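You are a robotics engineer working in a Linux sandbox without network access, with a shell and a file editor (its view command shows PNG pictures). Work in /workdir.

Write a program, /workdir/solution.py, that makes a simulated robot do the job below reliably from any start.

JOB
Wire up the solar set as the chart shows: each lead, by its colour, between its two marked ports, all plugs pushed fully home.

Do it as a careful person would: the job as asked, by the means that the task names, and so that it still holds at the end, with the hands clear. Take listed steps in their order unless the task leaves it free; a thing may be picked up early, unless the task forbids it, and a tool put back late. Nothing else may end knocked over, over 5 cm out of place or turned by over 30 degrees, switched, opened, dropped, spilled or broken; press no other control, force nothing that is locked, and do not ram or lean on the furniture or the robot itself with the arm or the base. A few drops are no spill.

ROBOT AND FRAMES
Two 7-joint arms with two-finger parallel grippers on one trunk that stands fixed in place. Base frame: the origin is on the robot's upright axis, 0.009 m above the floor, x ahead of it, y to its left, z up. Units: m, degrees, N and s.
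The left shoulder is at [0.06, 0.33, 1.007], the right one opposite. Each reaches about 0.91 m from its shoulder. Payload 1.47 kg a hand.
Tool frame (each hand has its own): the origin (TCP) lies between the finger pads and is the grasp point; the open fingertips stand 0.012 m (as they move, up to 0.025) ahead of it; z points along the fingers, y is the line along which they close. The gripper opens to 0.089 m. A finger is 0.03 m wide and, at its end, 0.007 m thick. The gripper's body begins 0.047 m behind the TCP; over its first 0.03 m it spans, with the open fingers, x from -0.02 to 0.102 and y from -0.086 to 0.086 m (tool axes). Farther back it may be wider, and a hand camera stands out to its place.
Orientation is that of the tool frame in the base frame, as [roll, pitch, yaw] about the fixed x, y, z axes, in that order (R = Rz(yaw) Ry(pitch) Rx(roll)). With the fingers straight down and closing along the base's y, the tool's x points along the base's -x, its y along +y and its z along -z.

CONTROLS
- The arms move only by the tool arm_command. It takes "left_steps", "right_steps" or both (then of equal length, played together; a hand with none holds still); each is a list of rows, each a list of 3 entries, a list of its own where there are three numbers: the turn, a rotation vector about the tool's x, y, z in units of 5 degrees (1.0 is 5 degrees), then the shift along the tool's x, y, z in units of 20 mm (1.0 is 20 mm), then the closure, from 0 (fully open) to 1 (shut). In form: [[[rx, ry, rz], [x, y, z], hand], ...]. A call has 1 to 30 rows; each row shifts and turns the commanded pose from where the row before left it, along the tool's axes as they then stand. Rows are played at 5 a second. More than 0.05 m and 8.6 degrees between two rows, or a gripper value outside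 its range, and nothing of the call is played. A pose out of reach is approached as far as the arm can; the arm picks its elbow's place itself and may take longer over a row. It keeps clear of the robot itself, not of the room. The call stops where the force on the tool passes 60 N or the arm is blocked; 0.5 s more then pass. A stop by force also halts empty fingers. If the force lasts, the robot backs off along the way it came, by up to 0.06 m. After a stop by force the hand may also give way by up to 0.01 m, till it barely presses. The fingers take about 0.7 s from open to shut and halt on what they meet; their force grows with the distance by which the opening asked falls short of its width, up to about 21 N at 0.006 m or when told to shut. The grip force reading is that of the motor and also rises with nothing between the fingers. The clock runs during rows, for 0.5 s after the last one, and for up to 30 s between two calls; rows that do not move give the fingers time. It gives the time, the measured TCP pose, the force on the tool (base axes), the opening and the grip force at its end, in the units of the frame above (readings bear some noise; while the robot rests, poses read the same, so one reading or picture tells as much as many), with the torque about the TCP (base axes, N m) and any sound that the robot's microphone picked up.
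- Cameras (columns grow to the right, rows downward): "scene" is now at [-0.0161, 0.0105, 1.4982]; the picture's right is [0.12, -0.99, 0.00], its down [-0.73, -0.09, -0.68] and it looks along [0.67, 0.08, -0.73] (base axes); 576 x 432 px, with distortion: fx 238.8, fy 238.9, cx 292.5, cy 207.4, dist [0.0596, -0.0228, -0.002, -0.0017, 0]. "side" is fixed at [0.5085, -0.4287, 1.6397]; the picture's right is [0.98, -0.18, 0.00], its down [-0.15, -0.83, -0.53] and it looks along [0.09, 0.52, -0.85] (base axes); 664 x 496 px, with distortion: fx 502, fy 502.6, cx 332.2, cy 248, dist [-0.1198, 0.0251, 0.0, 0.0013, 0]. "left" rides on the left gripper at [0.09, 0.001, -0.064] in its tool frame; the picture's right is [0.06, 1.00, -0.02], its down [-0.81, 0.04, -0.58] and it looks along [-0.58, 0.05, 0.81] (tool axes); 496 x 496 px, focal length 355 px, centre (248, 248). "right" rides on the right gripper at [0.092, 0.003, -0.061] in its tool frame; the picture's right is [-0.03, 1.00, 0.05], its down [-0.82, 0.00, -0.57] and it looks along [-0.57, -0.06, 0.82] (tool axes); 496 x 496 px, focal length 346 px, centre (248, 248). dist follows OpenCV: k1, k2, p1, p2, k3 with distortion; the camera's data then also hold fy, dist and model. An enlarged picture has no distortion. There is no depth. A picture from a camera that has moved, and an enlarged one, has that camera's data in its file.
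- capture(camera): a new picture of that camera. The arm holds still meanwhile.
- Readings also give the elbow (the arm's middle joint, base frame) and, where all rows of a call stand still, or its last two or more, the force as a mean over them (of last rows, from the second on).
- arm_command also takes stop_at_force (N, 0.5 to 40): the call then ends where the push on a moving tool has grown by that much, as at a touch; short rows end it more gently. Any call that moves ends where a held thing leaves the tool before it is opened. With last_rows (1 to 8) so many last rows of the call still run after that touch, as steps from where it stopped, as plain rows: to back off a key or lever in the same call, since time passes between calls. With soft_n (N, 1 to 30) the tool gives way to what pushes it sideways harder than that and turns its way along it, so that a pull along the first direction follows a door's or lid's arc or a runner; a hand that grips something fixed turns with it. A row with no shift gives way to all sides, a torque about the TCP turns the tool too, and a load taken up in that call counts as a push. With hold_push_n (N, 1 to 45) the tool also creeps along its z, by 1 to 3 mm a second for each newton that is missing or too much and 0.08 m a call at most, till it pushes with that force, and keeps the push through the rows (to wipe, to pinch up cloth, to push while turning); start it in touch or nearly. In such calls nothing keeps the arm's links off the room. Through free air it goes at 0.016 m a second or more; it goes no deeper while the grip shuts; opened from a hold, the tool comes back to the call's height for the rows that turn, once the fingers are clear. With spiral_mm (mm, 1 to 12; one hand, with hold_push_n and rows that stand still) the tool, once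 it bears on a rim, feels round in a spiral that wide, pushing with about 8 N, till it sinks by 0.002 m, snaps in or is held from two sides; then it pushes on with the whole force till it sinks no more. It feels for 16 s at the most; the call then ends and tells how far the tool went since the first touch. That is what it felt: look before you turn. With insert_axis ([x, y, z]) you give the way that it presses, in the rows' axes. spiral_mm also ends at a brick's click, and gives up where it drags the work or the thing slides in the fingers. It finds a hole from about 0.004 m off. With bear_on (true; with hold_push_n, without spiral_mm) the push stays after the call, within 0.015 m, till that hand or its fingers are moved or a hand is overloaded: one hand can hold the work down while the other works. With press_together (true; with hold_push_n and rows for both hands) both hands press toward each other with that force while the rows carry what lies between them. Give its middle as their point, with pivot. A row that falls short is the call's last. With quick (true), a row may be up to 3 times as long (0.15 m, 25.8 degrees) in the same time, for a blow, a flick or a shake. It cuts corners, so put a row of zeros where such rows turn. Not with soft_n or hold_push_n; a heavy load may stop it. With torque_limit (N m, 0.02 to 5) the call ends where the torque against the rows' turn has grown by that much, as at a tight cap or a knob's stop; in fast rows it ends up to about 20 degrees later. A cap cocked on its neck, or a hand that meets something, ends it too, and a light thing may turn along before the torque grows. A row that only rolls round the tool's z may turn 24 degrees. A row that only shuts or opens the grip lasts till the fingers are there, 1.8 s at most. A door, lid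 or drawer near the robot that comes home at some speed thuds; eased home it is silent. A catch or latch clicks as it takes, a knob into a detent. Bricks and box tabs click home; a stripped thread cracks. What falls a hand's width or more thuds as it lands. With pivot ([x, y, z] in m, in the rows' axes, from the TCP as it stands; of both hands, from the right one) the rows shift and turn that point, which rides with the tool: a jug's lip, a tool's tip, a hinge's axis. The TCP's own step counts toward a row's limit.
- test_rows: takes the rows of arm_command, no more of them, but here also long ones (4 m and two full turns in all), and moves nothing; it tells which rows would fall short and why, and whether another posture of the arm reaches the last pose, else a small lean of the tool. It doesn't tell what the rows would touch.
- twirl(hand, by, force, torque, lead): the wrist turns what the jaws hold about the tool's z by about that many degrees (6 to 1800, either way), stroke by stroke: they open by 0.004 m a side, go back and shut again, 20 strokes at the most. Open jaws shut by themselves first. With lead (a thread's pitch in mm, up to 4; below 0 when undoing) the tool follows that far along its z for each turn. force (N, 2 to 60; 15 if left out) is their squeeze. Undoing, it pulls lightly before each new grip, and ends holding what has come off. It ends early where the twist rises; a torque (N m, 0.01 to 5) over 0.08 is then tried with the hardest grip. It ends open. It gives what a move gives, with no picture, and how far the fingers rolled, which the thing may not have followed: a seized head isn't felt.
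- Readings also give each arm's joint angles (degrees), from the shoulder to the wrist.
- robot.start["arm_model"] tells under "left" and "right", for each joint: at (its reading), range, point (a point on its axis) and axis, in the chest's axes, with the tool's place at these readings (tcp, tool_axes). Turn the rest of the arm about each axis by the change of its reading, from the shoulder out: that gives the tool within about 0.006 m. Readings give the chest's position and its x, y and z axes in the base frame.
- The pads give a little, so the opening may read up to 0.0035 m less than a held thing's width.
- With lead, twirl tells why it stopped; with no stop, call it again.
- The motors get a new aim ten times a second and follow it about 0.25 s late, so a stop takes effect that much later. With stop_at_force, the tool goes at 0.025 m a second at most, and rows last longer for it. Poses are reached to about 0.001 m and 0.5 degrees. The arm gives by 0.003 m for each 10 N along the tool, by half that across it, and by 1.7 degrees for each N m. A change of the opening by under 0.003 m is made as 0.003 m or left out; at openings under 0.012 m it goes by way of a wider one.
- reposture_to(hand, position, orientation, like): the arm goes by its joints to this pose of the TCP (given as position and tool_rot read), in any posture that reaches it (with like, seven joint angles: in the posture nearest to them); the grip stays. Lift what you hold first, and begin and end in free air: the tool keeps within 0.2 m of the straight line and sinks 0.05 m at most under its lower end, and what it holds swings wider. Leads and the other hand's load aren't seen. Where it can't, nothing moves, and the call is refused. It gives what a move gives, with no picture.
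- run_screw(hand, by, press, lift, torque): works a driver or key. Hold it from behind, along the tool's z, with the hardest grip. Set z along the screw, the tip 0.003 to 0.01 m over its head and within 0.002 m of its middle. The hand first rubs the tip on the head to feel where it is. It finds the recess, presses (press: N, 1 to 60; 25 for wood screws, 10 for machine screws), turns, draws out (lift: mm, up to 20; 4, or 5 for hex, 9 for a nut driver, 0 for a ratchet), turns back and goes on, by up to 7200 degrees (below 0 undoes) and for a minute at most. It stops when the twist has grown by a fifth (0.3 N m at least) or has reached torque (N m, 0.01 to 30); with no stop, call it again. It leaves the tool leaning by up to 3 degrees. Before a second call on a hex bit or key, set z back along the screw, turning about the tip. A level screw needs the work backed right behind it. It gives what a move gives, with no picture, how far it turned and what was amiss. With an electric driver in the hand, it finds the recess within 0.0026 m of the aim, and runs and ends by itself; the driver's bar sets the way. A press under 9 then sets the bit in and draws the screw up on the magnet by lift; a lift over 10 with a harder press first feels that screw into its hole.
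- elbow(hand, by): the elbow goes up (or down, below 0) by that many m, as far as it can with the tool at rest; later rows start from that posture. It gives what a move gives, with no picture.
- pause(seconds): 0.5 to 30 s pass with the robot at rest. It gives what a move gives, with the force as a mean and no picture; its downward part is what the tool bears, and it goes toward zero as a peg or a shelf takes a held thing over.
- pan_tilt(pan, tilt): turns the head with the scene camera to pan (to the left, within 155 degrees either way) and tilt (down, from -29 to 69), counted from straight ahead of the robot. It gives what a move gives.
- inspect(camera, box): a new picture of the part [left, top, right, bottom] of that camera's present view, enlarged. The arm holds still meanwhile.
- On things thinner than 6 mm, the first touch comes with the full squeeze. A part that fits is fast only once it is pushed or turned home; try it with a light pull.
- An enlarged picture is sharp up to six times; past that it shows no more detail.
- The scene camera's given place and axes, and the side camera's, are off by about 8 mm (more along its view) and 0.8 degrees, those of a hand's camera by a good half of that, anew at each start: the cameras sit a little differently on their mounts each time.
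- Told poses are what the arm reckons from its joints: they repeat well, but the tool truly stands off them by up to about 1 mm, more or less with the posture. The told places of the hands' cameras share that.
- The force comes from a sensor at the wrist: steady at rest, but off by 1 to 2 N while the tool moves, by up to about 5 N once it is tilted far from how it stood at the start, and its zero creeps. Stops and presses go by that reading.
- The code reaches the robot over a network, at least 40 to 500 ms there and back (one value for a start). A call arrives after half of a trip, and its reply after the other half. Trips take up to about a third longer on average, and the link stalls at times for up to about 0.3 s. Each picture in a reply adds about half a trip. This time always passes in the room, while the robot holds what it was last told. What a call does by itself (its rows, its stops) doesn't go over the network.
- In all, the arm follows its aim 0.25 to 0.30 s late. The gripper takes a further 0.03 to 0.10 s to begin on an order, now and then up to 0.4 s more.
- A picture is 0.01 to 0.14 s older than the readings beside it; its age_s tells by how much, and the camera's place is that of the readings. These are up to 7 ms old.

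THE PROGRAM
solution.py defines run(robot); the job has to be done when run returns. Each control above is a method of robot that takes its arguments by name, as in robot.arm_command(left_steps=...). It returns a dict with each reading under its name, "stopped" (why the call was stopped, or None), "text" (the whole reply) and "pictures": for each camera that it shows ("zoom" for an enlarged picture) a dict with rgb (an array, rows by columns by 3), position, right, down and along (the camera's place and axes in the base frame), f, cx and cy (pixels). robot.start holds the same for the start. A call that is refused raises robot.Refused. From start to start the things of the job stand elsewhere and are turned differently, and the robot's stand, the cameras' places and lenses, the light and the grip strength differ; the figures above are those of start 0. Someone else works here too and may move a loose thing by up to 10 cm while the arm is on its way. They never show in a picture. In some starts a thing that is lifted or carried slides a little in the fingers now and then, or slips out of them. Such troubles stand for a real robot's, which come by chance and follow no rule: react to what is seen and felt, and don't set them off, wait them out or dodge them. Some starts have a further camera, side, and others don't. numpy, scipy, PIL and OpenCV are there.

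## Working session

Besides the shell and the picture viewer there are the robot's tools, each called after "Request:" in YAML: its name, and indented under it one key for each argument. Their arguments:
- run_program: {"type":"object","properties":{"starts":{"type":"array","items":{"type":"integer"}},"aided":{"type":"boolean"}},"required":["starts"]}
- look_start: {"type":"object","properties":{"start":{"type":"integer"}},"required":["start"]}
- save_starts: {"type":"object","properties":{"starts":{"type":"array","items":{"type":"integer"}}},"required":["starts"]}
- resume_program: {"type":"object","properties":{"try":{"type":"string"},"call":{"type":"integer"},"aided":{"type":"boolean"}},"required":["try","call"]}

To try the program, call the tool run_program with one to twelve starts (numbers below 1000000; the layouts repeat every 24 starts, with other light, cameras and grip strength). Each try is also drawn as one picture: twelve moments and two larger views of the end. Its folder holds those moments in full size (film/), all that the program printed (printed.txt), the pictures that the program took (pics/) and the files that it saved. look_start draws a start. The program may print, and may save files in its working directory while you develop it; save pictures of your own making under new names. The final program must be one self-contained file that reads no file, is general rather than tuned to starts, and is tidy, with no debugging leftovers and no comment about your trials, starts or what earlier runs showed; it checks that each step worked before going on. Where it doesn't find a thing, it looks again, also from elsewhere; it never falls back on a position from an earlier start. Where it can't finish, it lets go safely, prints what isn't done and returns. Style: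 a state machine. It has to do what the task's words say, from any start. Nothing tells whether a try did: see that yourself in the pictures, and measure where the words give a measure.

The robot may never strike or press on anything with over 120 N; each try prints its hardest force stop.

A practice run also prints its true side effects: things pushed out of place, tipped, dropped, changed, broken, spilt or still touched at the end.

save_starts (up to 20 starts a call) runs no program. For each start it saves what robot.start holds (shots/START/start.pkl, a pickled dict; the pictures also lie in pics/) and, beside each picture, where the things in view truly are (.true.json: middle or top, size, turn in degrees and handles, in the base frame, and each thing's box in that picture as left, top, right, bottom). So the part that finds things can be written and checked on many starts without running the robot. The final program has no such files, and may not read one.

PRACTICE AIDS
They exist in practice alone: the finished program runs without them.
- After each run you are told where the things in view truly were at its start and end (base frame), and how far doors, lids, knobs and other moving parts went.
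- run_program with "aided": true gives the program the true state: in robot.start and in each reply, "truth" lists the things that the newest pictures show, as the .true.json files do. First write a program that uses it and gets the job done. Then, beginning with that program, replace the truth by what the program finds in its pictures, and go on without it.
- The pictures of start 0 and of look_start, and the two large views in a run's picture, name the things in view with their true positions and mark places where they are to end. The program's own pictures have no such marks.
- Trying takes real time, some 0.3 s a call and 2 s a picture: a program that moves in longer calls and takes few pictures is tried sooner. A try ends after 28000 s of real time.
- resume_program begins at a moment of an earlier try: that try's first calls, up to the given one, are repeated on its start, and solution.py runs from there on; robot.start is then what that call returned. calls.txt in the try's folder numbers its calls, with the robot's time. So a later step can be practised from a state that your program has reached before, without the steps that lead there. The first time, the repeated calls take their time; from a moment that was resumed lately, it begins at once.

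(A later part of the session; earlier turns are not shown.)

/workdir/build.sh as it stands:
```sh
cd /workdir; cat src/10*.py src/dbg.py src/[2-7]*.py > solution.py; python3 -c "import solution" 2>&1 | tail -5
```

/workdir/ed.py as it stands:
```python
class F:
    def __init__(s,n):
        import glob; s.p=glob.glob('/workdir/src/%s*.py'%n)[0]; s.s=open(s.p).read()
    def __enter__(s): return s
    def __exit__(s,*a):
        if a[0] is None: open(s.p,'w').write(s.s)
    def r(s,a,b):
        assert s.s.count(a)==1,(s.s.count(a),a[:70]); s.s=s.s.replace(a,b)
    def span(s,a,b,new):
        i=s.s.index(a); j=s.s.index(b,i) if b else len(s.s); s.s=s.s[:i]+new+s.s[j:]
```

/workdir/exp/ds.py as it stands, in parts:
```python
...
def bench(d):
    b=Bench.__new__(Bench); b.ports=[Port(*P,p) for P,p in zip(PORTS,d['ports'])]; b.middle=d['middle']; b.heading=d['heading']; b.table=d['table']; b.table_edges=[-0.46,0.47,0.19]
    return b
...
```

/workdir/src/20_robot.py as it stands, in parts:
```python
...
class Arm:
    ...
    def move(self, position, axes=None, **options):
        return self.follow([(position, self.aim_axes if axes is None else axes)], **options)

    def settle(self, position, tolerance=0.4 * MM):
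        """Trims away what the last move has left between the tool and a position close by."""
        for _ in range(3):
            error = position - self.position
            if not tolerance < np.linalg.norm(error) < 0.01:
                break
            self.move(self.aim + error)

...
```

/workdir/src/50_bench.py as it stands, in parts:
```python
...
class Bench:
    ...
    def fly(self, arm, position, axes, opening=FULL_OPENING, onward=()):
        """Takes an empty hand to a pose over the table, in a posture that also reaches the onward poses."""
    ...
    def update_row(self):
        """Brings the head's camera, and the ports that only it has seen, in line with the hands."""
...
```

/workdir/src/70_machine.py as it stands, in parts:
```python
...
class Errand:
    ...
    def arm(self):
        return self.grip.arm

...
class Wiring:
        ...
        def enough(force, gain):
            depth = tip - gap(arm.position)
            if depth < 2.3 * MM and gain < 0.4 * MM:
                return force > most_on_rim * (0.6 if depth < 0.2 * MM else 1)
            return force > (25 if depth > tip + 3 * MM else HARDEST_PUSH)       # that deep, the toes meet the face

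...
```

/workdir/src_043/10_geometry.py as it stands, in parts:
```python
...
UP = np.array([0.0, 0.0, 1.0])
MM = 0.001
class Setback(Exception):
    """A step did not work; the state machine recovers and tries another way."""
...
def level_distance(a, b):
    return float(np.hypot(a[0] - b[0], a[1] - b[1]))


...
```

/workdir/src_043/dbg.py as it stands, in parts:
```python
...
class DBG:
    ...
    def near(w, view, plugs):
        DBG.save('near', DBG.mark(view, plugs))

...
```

View /tmp/m.png

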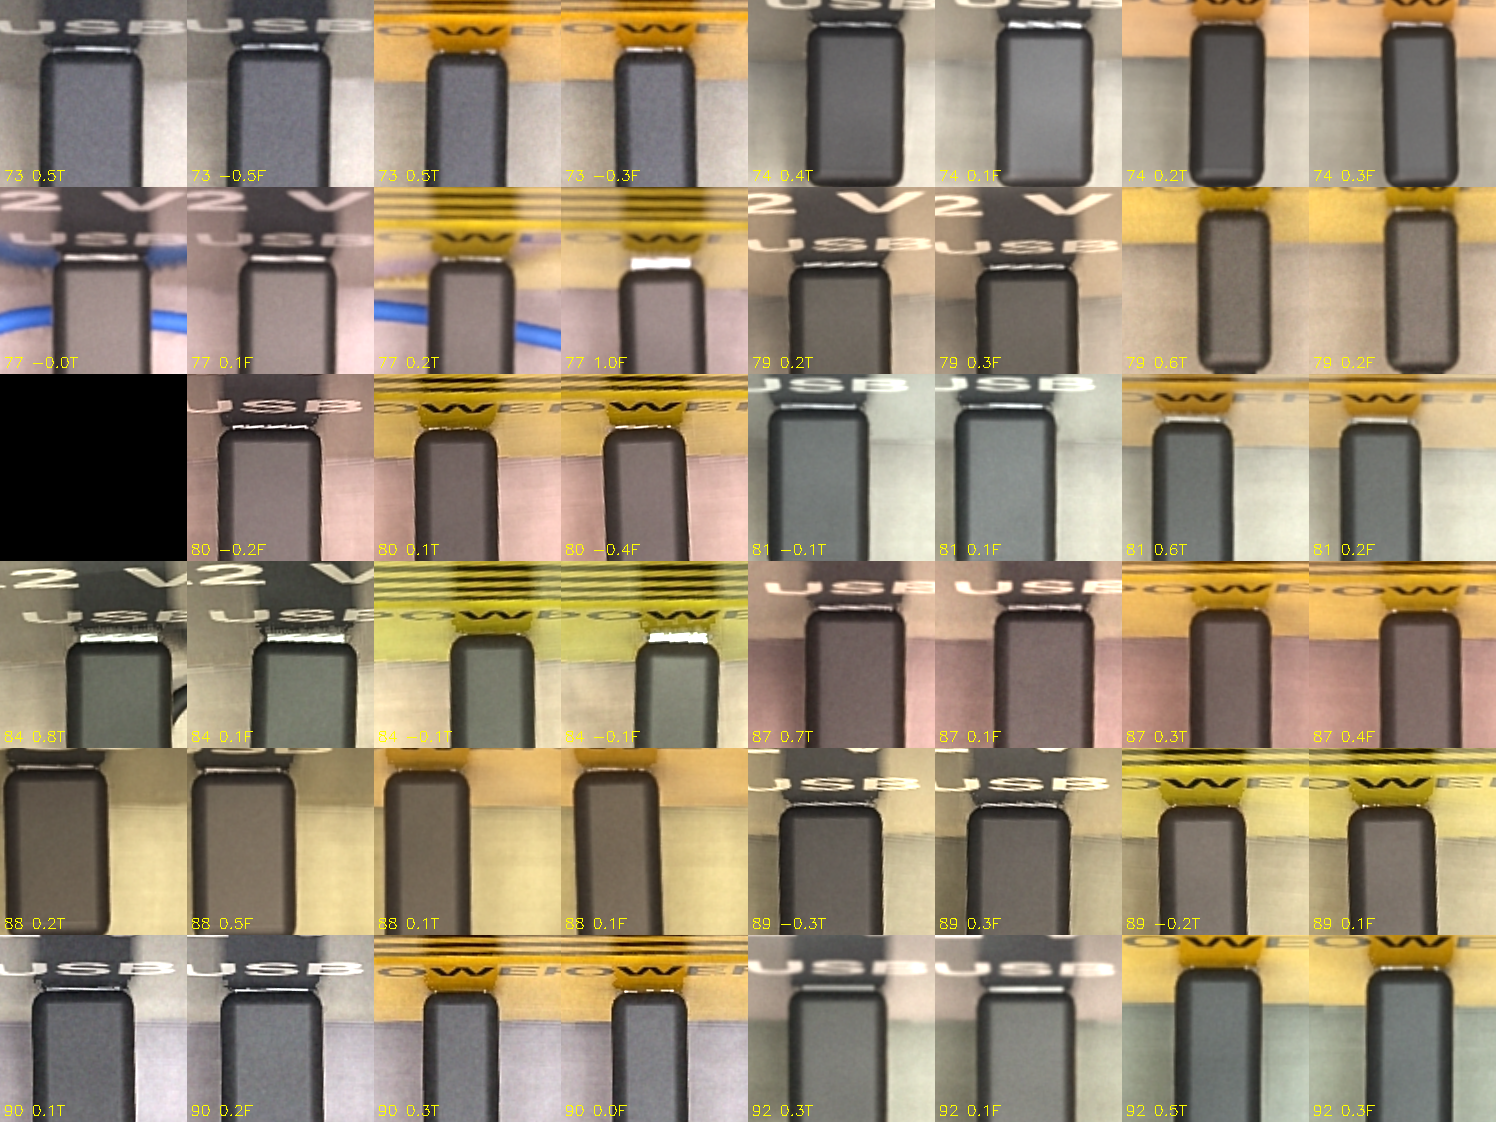

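```bash
cd /workdir && grep -h "USB\|RAD" runs/043_start{84,77,73,87,89}/steps.txt | cut -c1-330; grep -n "gap \|pop\|STOP\|SETBACK" runs/043_start77/log.txt | cut -c1-150; grep -c pop runs/0[234]*/log.txt | grep -v ":0"
```

```text
[235] RADPOW c: 5.5/3N(-0.4,-0.3|-0,-1) 4.8/5N(-0.6,-0.0|-0,-0) 4.2/8N(-0.7,-0.5|-1,-2) 2.7/9N(-0.5,-0.0|-1,-2) 2.8/12N(-0.9,-0.2|-1,-1) -0.0/11N(-0.9,-0.2|-1,1)*
[453] BATUSB a: 7.8/3N(0.8,-0.7|0,-0) 6.7/5N(0.3,-0.6|-1,-1) 5.9/7N(0.4,-0.5|-1,-0) 4.7/10N(0.4,-0.4|-1,-2) 3.3/9N(0.1,-0.5|-1,0) 2.0/10N(-0.2,-0.8|-1,0)*
[1192] RADPOW c: 2.7/9N(0.0,0.0|1,-3) 2.5/11N(-0.1,-0.1|1,-3) 2.2/14N(-0.1,-0.6|1,-2) 0.5/13N(0.2,-0.4|0,0) -0.1/16N(0.3,-0.1|1,1) -0.3/19N(0.1,0.0|1,-1) -0.4/22N(0.3,-0.1|0,1) -0.6/27N(0.2,0.0|1,0) -1.7/29N(-0.7,-0.3|-0,1) -5.4/31N(-0.4,0.9|1,1)
[1228] RADPOW c:
[230] BATUSB a: 7.6/1N(0.1,-0.1|-0,-0) 6.6/3N(0.3,0.1|0,-0) 5.9/5N(0.2,0.2|-0,-1) 5.0/6N(0.1,0.2|-1,-1) 3.4/8N(-0.4,-0.2|-1,-1) 2.8/8N(-0.0,0.0|-2,0) 1.5/8N(-0.2,0.1|-4,1)*
[296] RADPOW c: 5.6/3N(-0.6,-0.1|1,-2) 5.1/5N(-0.3,-0.1|1,-1) 4.5/6N(-0.3,-0.1|2,2) 3.5/8N(0.3,0.0|1,2) 2.5/8N(0.2,-0.1|1,3) 0.0/8N(-0.3,-0.1|2,2)*
[503] RADPOW c: 5.8/1N(0.4,0.2|-1,0) 4.8/3N(0.4,0.0|-0,-0) 3.4/5N(0.1,0.0|-0,-1) 2.6/6N(0.2,-0.2|-0,-1) 0.2/5N(0.1,-0.2|-0,-0)*
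[854] BATUSB a: 6.8/0N(-0.1,-0.7|-1,2) 6.0/3N(0.0,-0.5|0,-1) 5.5/4N(0.0,-0.5|0,-0) 4.1/6N(0.4,-0.2|1,0) 3.3/6N(-0.0,-0.4|0,3) 1.5/6N(-0.1,-0.5|0,4)*
[647] RADPOW c: 5.7/3N(-0.0,0.6|-0,-1) 5.2/6N(-0.2,0.7|-2,-1) 4.6/8N(-0.0,0.7|-1,-1) 4.3/10N(0.2,0.7|-0,-1) 3.7/11N(-0.0,0.5|1,0) 1.2/10N(0.1,0.5|2,1)*
[706] BATUSB a: 7.4/1N(0.6,0.6|0,-0) 6.6/3N(0.3,0.8|0,-1) 5.3/5N(0.3,0.4|-0,-1) 4.3/6N(0.3,0.7|-0,-1) 2.0/4N(0.5,0.7|1,2) 0.4/5N(0.6,1.0|1,2)*
[396] RADPOW c: 5.8/2N(-0.6,-0.2|0,0) 4.7/5N(-0.7,-0.0|-1,-0) 3.9/7N(-1.0,-0.3|-1,-1) 2.9/9N(-0.8,-0.1|-1,-1) 2.6/10N(-0.9,-0.2|-0,0) 0.5/8N(-0.5,-0.3|1,2)*
[518] BATUSB a: 7.7/1N(-0.2,1.0|-0,-1) 6.3/3N(-0.2,1.1|-0,-2) 5.6/6N(-0.4,1.0|-1,-3) 5.4/10N(-0.4,1.3|-1,-4) 5.1/11N(-0.3,1.3|-1,-3) 4.9/12N(-0.2,1.0|-1,-1) 4.5/15N(-0.4,0.9|-0,-2) 4.1/19N(-0.2,0.8|-0,-2) 3.5/22N(-0.2,0.8|-0,-0) 1.2/22N(0.0,0.1|2,0) 0.7/26N(0.1,-0.1|1,1) 0.7/31N(0.0,-0.1|-0,1) 0.5/33N(-0.4,0.2|0,2) -0.6/34N(0.2,
57:[250] gap HOUSE BATTERY USB True 138.0 -0.0291 True
76:[315] gap WEATHER RADIO POWER True 142.0 0.2077 True
96:[390] gap HOUSE BATTERY LAMP True 129.0 -0.0112 True
116:[464] gap CAMP LANTERN POWER True 140.0 0.6741 True
144:[582] STOP {'stop_at_force': 7} [ 0.3938 -0.5575  0.7753] [ 2.  -0.9  0.3] stopped in row 6 (right hand): the force on the tool changed by as muc
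145:[583] SETBACK the blue lead did not come along
166:[667] gap HOUSE BATTERY FAN True 137.0 -0.2859 True
185:[730] gap CABIN FAN POWER True 140.0 0.5991 True
205:[808] gap CHARGE CONTROLLER BATTERY True 137.0 -0.8129 True
225:[876] gap HOUSE BATTERY CHARGE True 138.0 -0.37 True
244:[941] gap SOLAR PANEL OUT True 138.0 -0.6001 True
255:[978] STOP {'stop_at_force': 7} [ 0.6538 -0.102   0.7814] [ 4.4  0.1 -0.2] stopped in row 9 (right hand): the force on the tool changed by as muc
274:[1052] gap CHARGE CONTROLLER SOLAR True 138.0 -0.7964 True
282:[1073] gap SOLAR PANEL OUT True 140.0 0.3241 False
285:[1085] gap CHARGE CONTROLLER BATTERY True 140.0 0.0996 False
288:[1094] gap HOUSE BATTERY CHARGE True 139.0 -0.1072 False
291:[1106] gap HOUSE BATTERY FAN True 140.0 -0.069 False
294:[1116] gap HOUSE BATTERY LAMP True 76.0 -0.1001 False
297:[1127] gap HOUSE BATTERY USB True 138.0 0.0943 False
300:[1137] gap WEATHER RADIO POWER True 142.0 0.9645 False
303:[1148] gap CAMP LANTERN POWER True 142.0 1.1273 False
306:[1160] gap CABIN FAN POWER True 137.0 -0.1112 False
runs/021_start43/log.txt:1
runs/031_start44/log.txt:1
runs/032_start64/log.txt:3
```

```bash
cd /workdir && grep -h "\] gap " runs/043*/log.txt runs/037*/log.txt | awk '$NF=="False"{print $(NF-1)}' | sort -g | awk '{a[NR]=$1} END{for(i=1;i<=NR;i++) if(i<=6||a[i]>0.4) printf "%.2f ",a[i]; print NR}';  grep -h "\] gap " runs/043*/log.txt runs/037*/log.txt | awk '$NF=="True"{print $(NF-1)}' | sort -g | awk '{a[NR]=$1} END{for(i=1;i<=NR;i++) if(i<=6||a[i]>0.6) printf "%.2f ",a[i]; print NR}'; grep "\] gap " runs/043*/log.txt runs/037*/log.txt | awk '$NF=="False" && ($(NF-1)>0.6 || $(NF-1)<-0.6)' | grep -v start84; python3 exp/finals.py 043 LANTERN "BATTERY LAMP" 2>&1 | tail -5; grep -n -A16 "def body_end" src/40*
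```

```text
-2.79 -1.29 -0.77 -0.60 -0.50 -0.45 0.41 0.42 0.44 0.46 0.48 0.48 0.49 0.50 0.51 0.59 0.60 0.60 0.60 0.60 0.69 0.80 0.82 0.90 0.96 1.01 1.13 1.99 2.14 2.20 2.27 2.28 2.32 2.32 2.33 2.40 2.47 2.50 2.68 2.86 2.87 2.88 3.00 3.28 3.39 3.43 3.52 3.99 4.71 215
-1.77 -1.60 -1.50 -1.49 -1.35 -1.29 0.61 0.62 0.67 0.70 0.80 1.29 2.04 198
runs/043_start74/log.txt:[1249] gap CHARGE CONTROLLER BATTERY True 142.0 0.7987 False
runs/043_start74/log.txt:[1395] gap CABIN FAN POWER True 137.0 -1.2908 False
runs/043_start77/log.txt:[1137] gap WEATHER RADIO POWER True 142.0 0.9645 False
runs/043_start77/log.txt:[1148] gap CAMP LANTERN POWER True 142.0 1.1273 False
runs/043_start79/log.txt:[1194] gap CHARGE CONTROLLER SOLAR True 142.0 0.6914 False
runs/043_start79/log.txt:[1202] gap CHARGE CONTROLLER BATTERY True 137.0 -0.7727 False
runs/043_start88/log.txt:[1071] gap CHARGE CONTROLLER SOLAR True 144.0 2.8631 False
runs/043_start88/log.txt:[1107] gap CHARGE CONTROLLER SOLAR True 144.0 2.9967 False
runs/043_start88/log.txt:[1130] gap CHARGE CONTROLLER SOLAR True 144.0 3.3906 False
runs/043_start88/log.txt:[1153] gap CHARGE CONTROLLER SOLAR True 144.0 3.5215 False
runs/043_start92/log.txt:[331] gap CHARGE CONTROLLER SOLAR True 144.0 3.28 False
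runs/043_start92/log.txt:[369] gap CHARGE CONTROLLER SOLAR True 144.0 1.9886 False
runs/043_start92/log.txt:[893] gap CHARGE CONTROLLER BATTERY True 144.0 4.7056 False
runs/043_start92/log.txt:[929] gap CHARGE CONTROLLER BATTERY True 144.0 2.1428 False
runs/043_start92/log.txt:[1705] gap SOLAR PANEL OUT True 125.0 -2.7929 False
runs/037_start54/log.txt:[715] gap HOUSE BATTERY FAN True 144.0 3.9941 False
runs/037_start62/log.txt:[1338] gap HOUSE BATTERY FAN True 144.0 3.4322 False
runs/037_start62/log.txt:[1385] gap HOUSE BATTERY FAN True 142.0 1.014 False
runs/037_start62/log.txt:[1429] gap CHARGE CONTROLLER BATTERY True 141.0 0.6007 False
runs/037_start62/log.txt:[1442] gap HOUSE BATTERY CHARGE True 142.0 0.8193 False
runs/037_start68/log.txt:[300] gap CHARGE CONTROLLER SOLAR True 144.0 2.873 False
runs/037_start68/log.txt:[339] gap CHARGE CONTROLLER SOLAR True 144.0 2.6792 False
runs/037_start68/log.txt:[2093] gap HOUSE BATTERY CHARGE True 141.0 0.8965 False
163:    def body_end(self, plug, way, least, most):
164-        """How far ahead of (way 1) or behind (way -1) the plug's middle its body ends."""
165-        along, ink = np.arange(least, most, 0.2 * MM), self.ink(plug.colour)
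166-        return falling_edge(sum(self.sheet.read(ink, plug.point(way * along, left * MM))
167-                                for left in (-4.8, -4, 4, 4.8)), along)
168-
169-    def area(self, colours, point, heading, alongs, lefts):
170-        """How many square mm of a patch about a point, given in mm along and left of a heading, show these leads."""
171-        patch = point + grid(alongs, lefts) @ [ahead(heading), leftward(heading)]
172-        shown = np.max([self.sheet.read(self.layers[colour], patch) for colour in colours], 0) > 0.6
173-        return float(shown.sum() * alongs.step * lefts.step)
174-
175-    def sharpened(self, plug):
176-        """The plug with its pose and size taken from the four edges of its body."""
177-        ink = self.ink(plug.colour)
178-        across = np.arange(4, 13.5, 0.2) * MM
179-        stations = np.arange(-9, 10, 3) * MM
```

View /tmp/m.png

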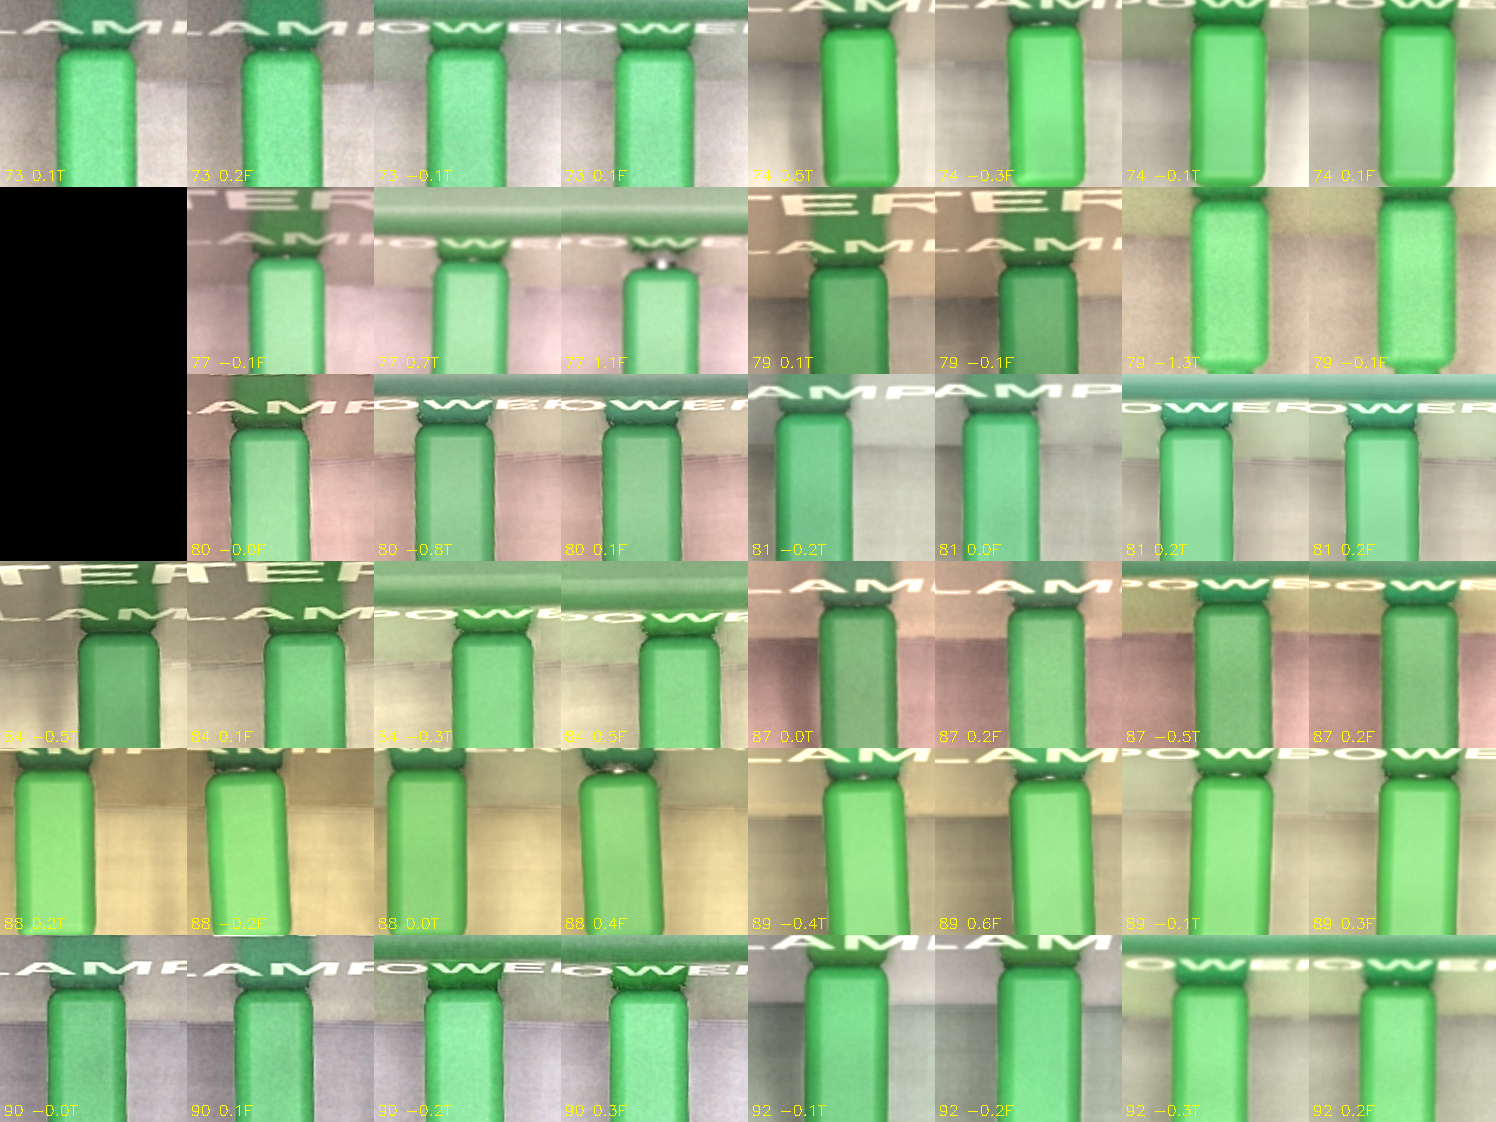

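```bash
cd /workdir && for f in runs/03[1-9]*/log.txt runs/04*/log.txt; do grep -h -B3 -A4 "\] boot" $f | grep "gap\|boot\|pressed" | awk -v r=${f:5:11} '{ if($2=="gap") printf "%s[%s %s g%.1f%s] ", (last!=$3$4? "\n" r " ":""), $4,$5,$(NF-1),($NF=="True"?"*":""); else if($2=="boot") printf "w%.1f ",$3*1000; if($2=="gap") last=$3$4}'; done; echo; grep -n "^CORD_WIDTH\|^PLUG_SIZES\|^BODY_LENGTH" -A1 src/40*
```

```text
032_start64 [RADIO POWER g4.6] w2.1 [RADIO POWER g7.1] w0.0 
035_start76 [CONTROLLER BATTERY g3.6] w12.8 [CONTROLLER BATTERY g3.6] w5.2 [CONTROLLER BATTERY g-0.1*] 
037_start54 [BATTERY FAN g4.0] w13.0 [BATTERY FAN g-0.3*] 
037_start62 [BATTERY FAN g3.4] w13.1 
037_start68 [CONTROLLER SOLAR g2.9] w12.8 [CONTROLLER SOLAR g2.7] w6.7 [CONTROLLER SOLAR g-0.9*] 
043_start74 [CONTROLLER BATTERY g0.8] w12.1 [CONTROLLER BATTERY g-0.6*] 
043_start84 [RADIO POWER g2.9] w13.5 [RADIO POWER g0.3] w3.2 [RADIO POWER g0.6] 
043_start88 [CONTROLLER SOLAR g2.9] w13.3 [CONTROLLER SOLAR g3.0] w2.0 [CONTROLLER SOLAR g3.4] w3.7 [CONTROLLER SOLAR g3.5] w13.9 
043_start92 [CONTROLLER SOLAR g3.3] w13.3 [CONTROLLER SOLAR g2.0] w6.5 [CONTROLLER SOLAR g-1.2*] [CONTROLLER BATTERY g4.7] w13.0 [CONTROLLER BATTERY g2.1] w5.8 [CONTROLLER BATTERY g-0.5*] 
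6:BODY_LENGTH = 26 * MM
7:CORD_WIDTH = 4 * MM
8-CORD_STEP = 5 * MM      # between the points of a traced cord
--
10:PLUG_SIZES = {'round': (12.5 * MM, 11.5 * MM, 8.7 * MM), 'usb_a': (16.3 * MM, 9.0 * MM, 8.5 * MM),
11-              'usb_c': (13.2 * MM, 9.0 * MM, 6.5 * MM)}
```

```bash
cd /workdir && python3 - <<'E'
from ed import F
with F('20') as f:
    f.r('''        self.heard_pop = False      # whether a plug has ever come out of its port while this arm moved
''','')
    f.r('''        self.heard_pop |= 'pop' in ' '.join(self.heard)
''','')
    f.r('''"""Presses in a direction, step by step, until something snaps or `enough(force, gain)`, and eases off again.
''','''"""Presses in a direction, step by step, until well past a snap or `enough(force, gain)`, and eases off again.
''')
    f.r('''        going = self.move(self.aim + direction * 4.5 * MM, stride=1.5 * MM)
''','''        going, steps_past_snap = self.move(self.aim + direction * 4.5 * MM, stride=1.5 * MM), 0
''')
    f.r('''            if snapped:
                break
''','''            steps_past_snap += snapped
            if steps_past_snap == 2:
                break
''')
with F('70') as f:
    f.r('''HARDEST_PUSH = 44.0         # N
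''','''HARDEST_PUSH = 44.0         # N
FLUSH = 0.65 * MM           # the most by which a plug that was home may seem to have come out again
''')
    f.span('''        if snapped or errand.presses:
''','''        bench.update_row()
        if port.home or''','''        errand.snapped |= snapped
        port.snapped |= snapped
        if errand.snapped:      # the gap then mostly tells by how much the plug's length was misjudged
            widest = (4 if unmoved else 2.5 if snapped else 1.2) * MM
        else:
            widest = 1.2 * MM if errand.presses > 1 else FLUSH
        port.home = seen and port.snapped and gap < widest
        if port.home and (snapped or errand.presses > 1):
            port.plug_length += gap
''')
    f.span('''        if not (self.bench.fly(arm, position + UP * 0.03''','''        arm.settle(position)
''','''        above = position + UP * 0.03
        for opening, force in ((0.026, 5), (0.04, 8)):
            if self.bench.fly(arm, above, axes, opening, [(position, axes)]):
                if arm.move(position, stop_at_force=force):
                    break
                arm.move(above)
        else:
            raise Setback(f'the fingers cannot get at the plug in {port}')
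''')
    f.r('''        errand.presses += 1
''','''        errand.presses += 1
        self.checked -= {near for near in self.checked if near.home and level_distance(near.point, port.point) < 0.12}
''')
E
sh build.sh; sed -n '/def check_plug/,/def pull_plug/p' src/70*
```

```text
    def check_plug(self):
        """Looks from above how far the plug in a port stands off the device's face."""
        bench, errand, arm, port = self.bench, self.errand, self.errand.arm, self.errand.port
        self.checked.add(port)
        snapped = arm.heard_snap()
        port.home = port.home or snapped
        to_rear = -ahead(bench.heading) * port.plug_length
        view = bench.look_down(arm, port.colour, port.as_seen_by[arm] + to_rear, tool_axes(bench.heading, TILT))
        rear = Plug(port.colour, port.place_for(arm) + to_rear, bench.heading)
        DBG.near(self, view, [])  # DBG
        body = view.area([port.colour], rear.middle, rear.heading, range(-2, 14), range(-4, 5))
        gap = view.body_end(rear, -1, -3 * MM, 8 * MM)
        unmoved, errand.gap = errand.presses and abs(gap - errand.gap) < MM, gap
        port.filled = snapped and body > 60 or not bench.shows_empty(arm, port)
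        DBG.log('gap', port, port.filled, body, gap * 1000, snapped)  # DBG
        seen = port.filled and (body > 60 or port.colour == 'black')
        errand.snapped |= snapped
        port.snapped |= snapped
        if errand.snapped:      # the gap then mostly tells by how much the plug's length was misjudged
            widest = (4 if unmoved else 2.5 if snapped else 1.2) * MM
        else:
            widest = 1.2 * MM if errand.presses > 1 else FLUSH
        port.home = seen and port.snapped and gap < widest
        if port.home and (snapped or errand.presses > 1):
            port.plug_length += gap
        bench.update_row()
        if port.home or not port.filled:
            return self.next_check
        return self.press_plug if errand.presses < 3 else self.pull_plug

    def reach_around(self, position, axes):
        """Brings the open fingers down around a plug that is in its port, and shuts them."""
        arm, port = self.errand.arm, self.errand.port
        above = position + UP * 0.03
        for opening, force in ((0.026, 5), (0.04, 8)):
            if self.bench.fly(arm, above, axes, opening, [(position, axes)]):
                if arm.move(position, stop_at_force=force):
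                    break
                arm.move(above)
        else:
            raise Setback(f'the fingers cannot get at the plug in {port}')
        arm.settle(position)
        arm.set_opening(0)
        DBG.log('boot', arm.width, arm.force)  # DBG
        if arm.width < 2 * MM:
            port.filled = port.home = False
            raise Setback(f'there is no plug in {port}')

    def press_plug(self):
        """Pushes a plug farther in: first by its body, which also rights it, then with the toes behind its body."""
        errand, arm, port = self.errand, self.errand.arm, self.errand.port
        inward, axes = ahead(self.bench.heading), tool_axes(self.bench.heading, TILT)
        shoulder = port.place_for(arm) - inward * errand.gap
        if errand.presses:
            start = shoulder - inward * (port.plug_length + 2.5 * MM) - axes @ TOE
        else:
            start = shoulder - inward * (SHOULDER_LEAD + 2 * MM) - UP * 0.012 - axes @ HEEL
        self.reach_around(start, axes)
        DBG.begin(port, lambda p: errand.gap + (start - p) @ inward)  # DBG
        if arm.width > CORD_WIDTH:
            travel = errand.gap + (6 if errand.presses else 3) * MM
            arm.push(inward, lambda force, gain: force > HARDEST_PUSH or (arm.position - start) @ inward > travel)
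        DBG.log('pressed', (arm.position - start) * 1000, arm.heard)  # DBG
        self.let_go(arm, 0.026)
        errand.presses += 1
        self.checked -= {near for near in self.checked if near.home and level_distance(near.point, port.point) < 0.12}
        return self.check_plug

    def pull_plug(self):
```

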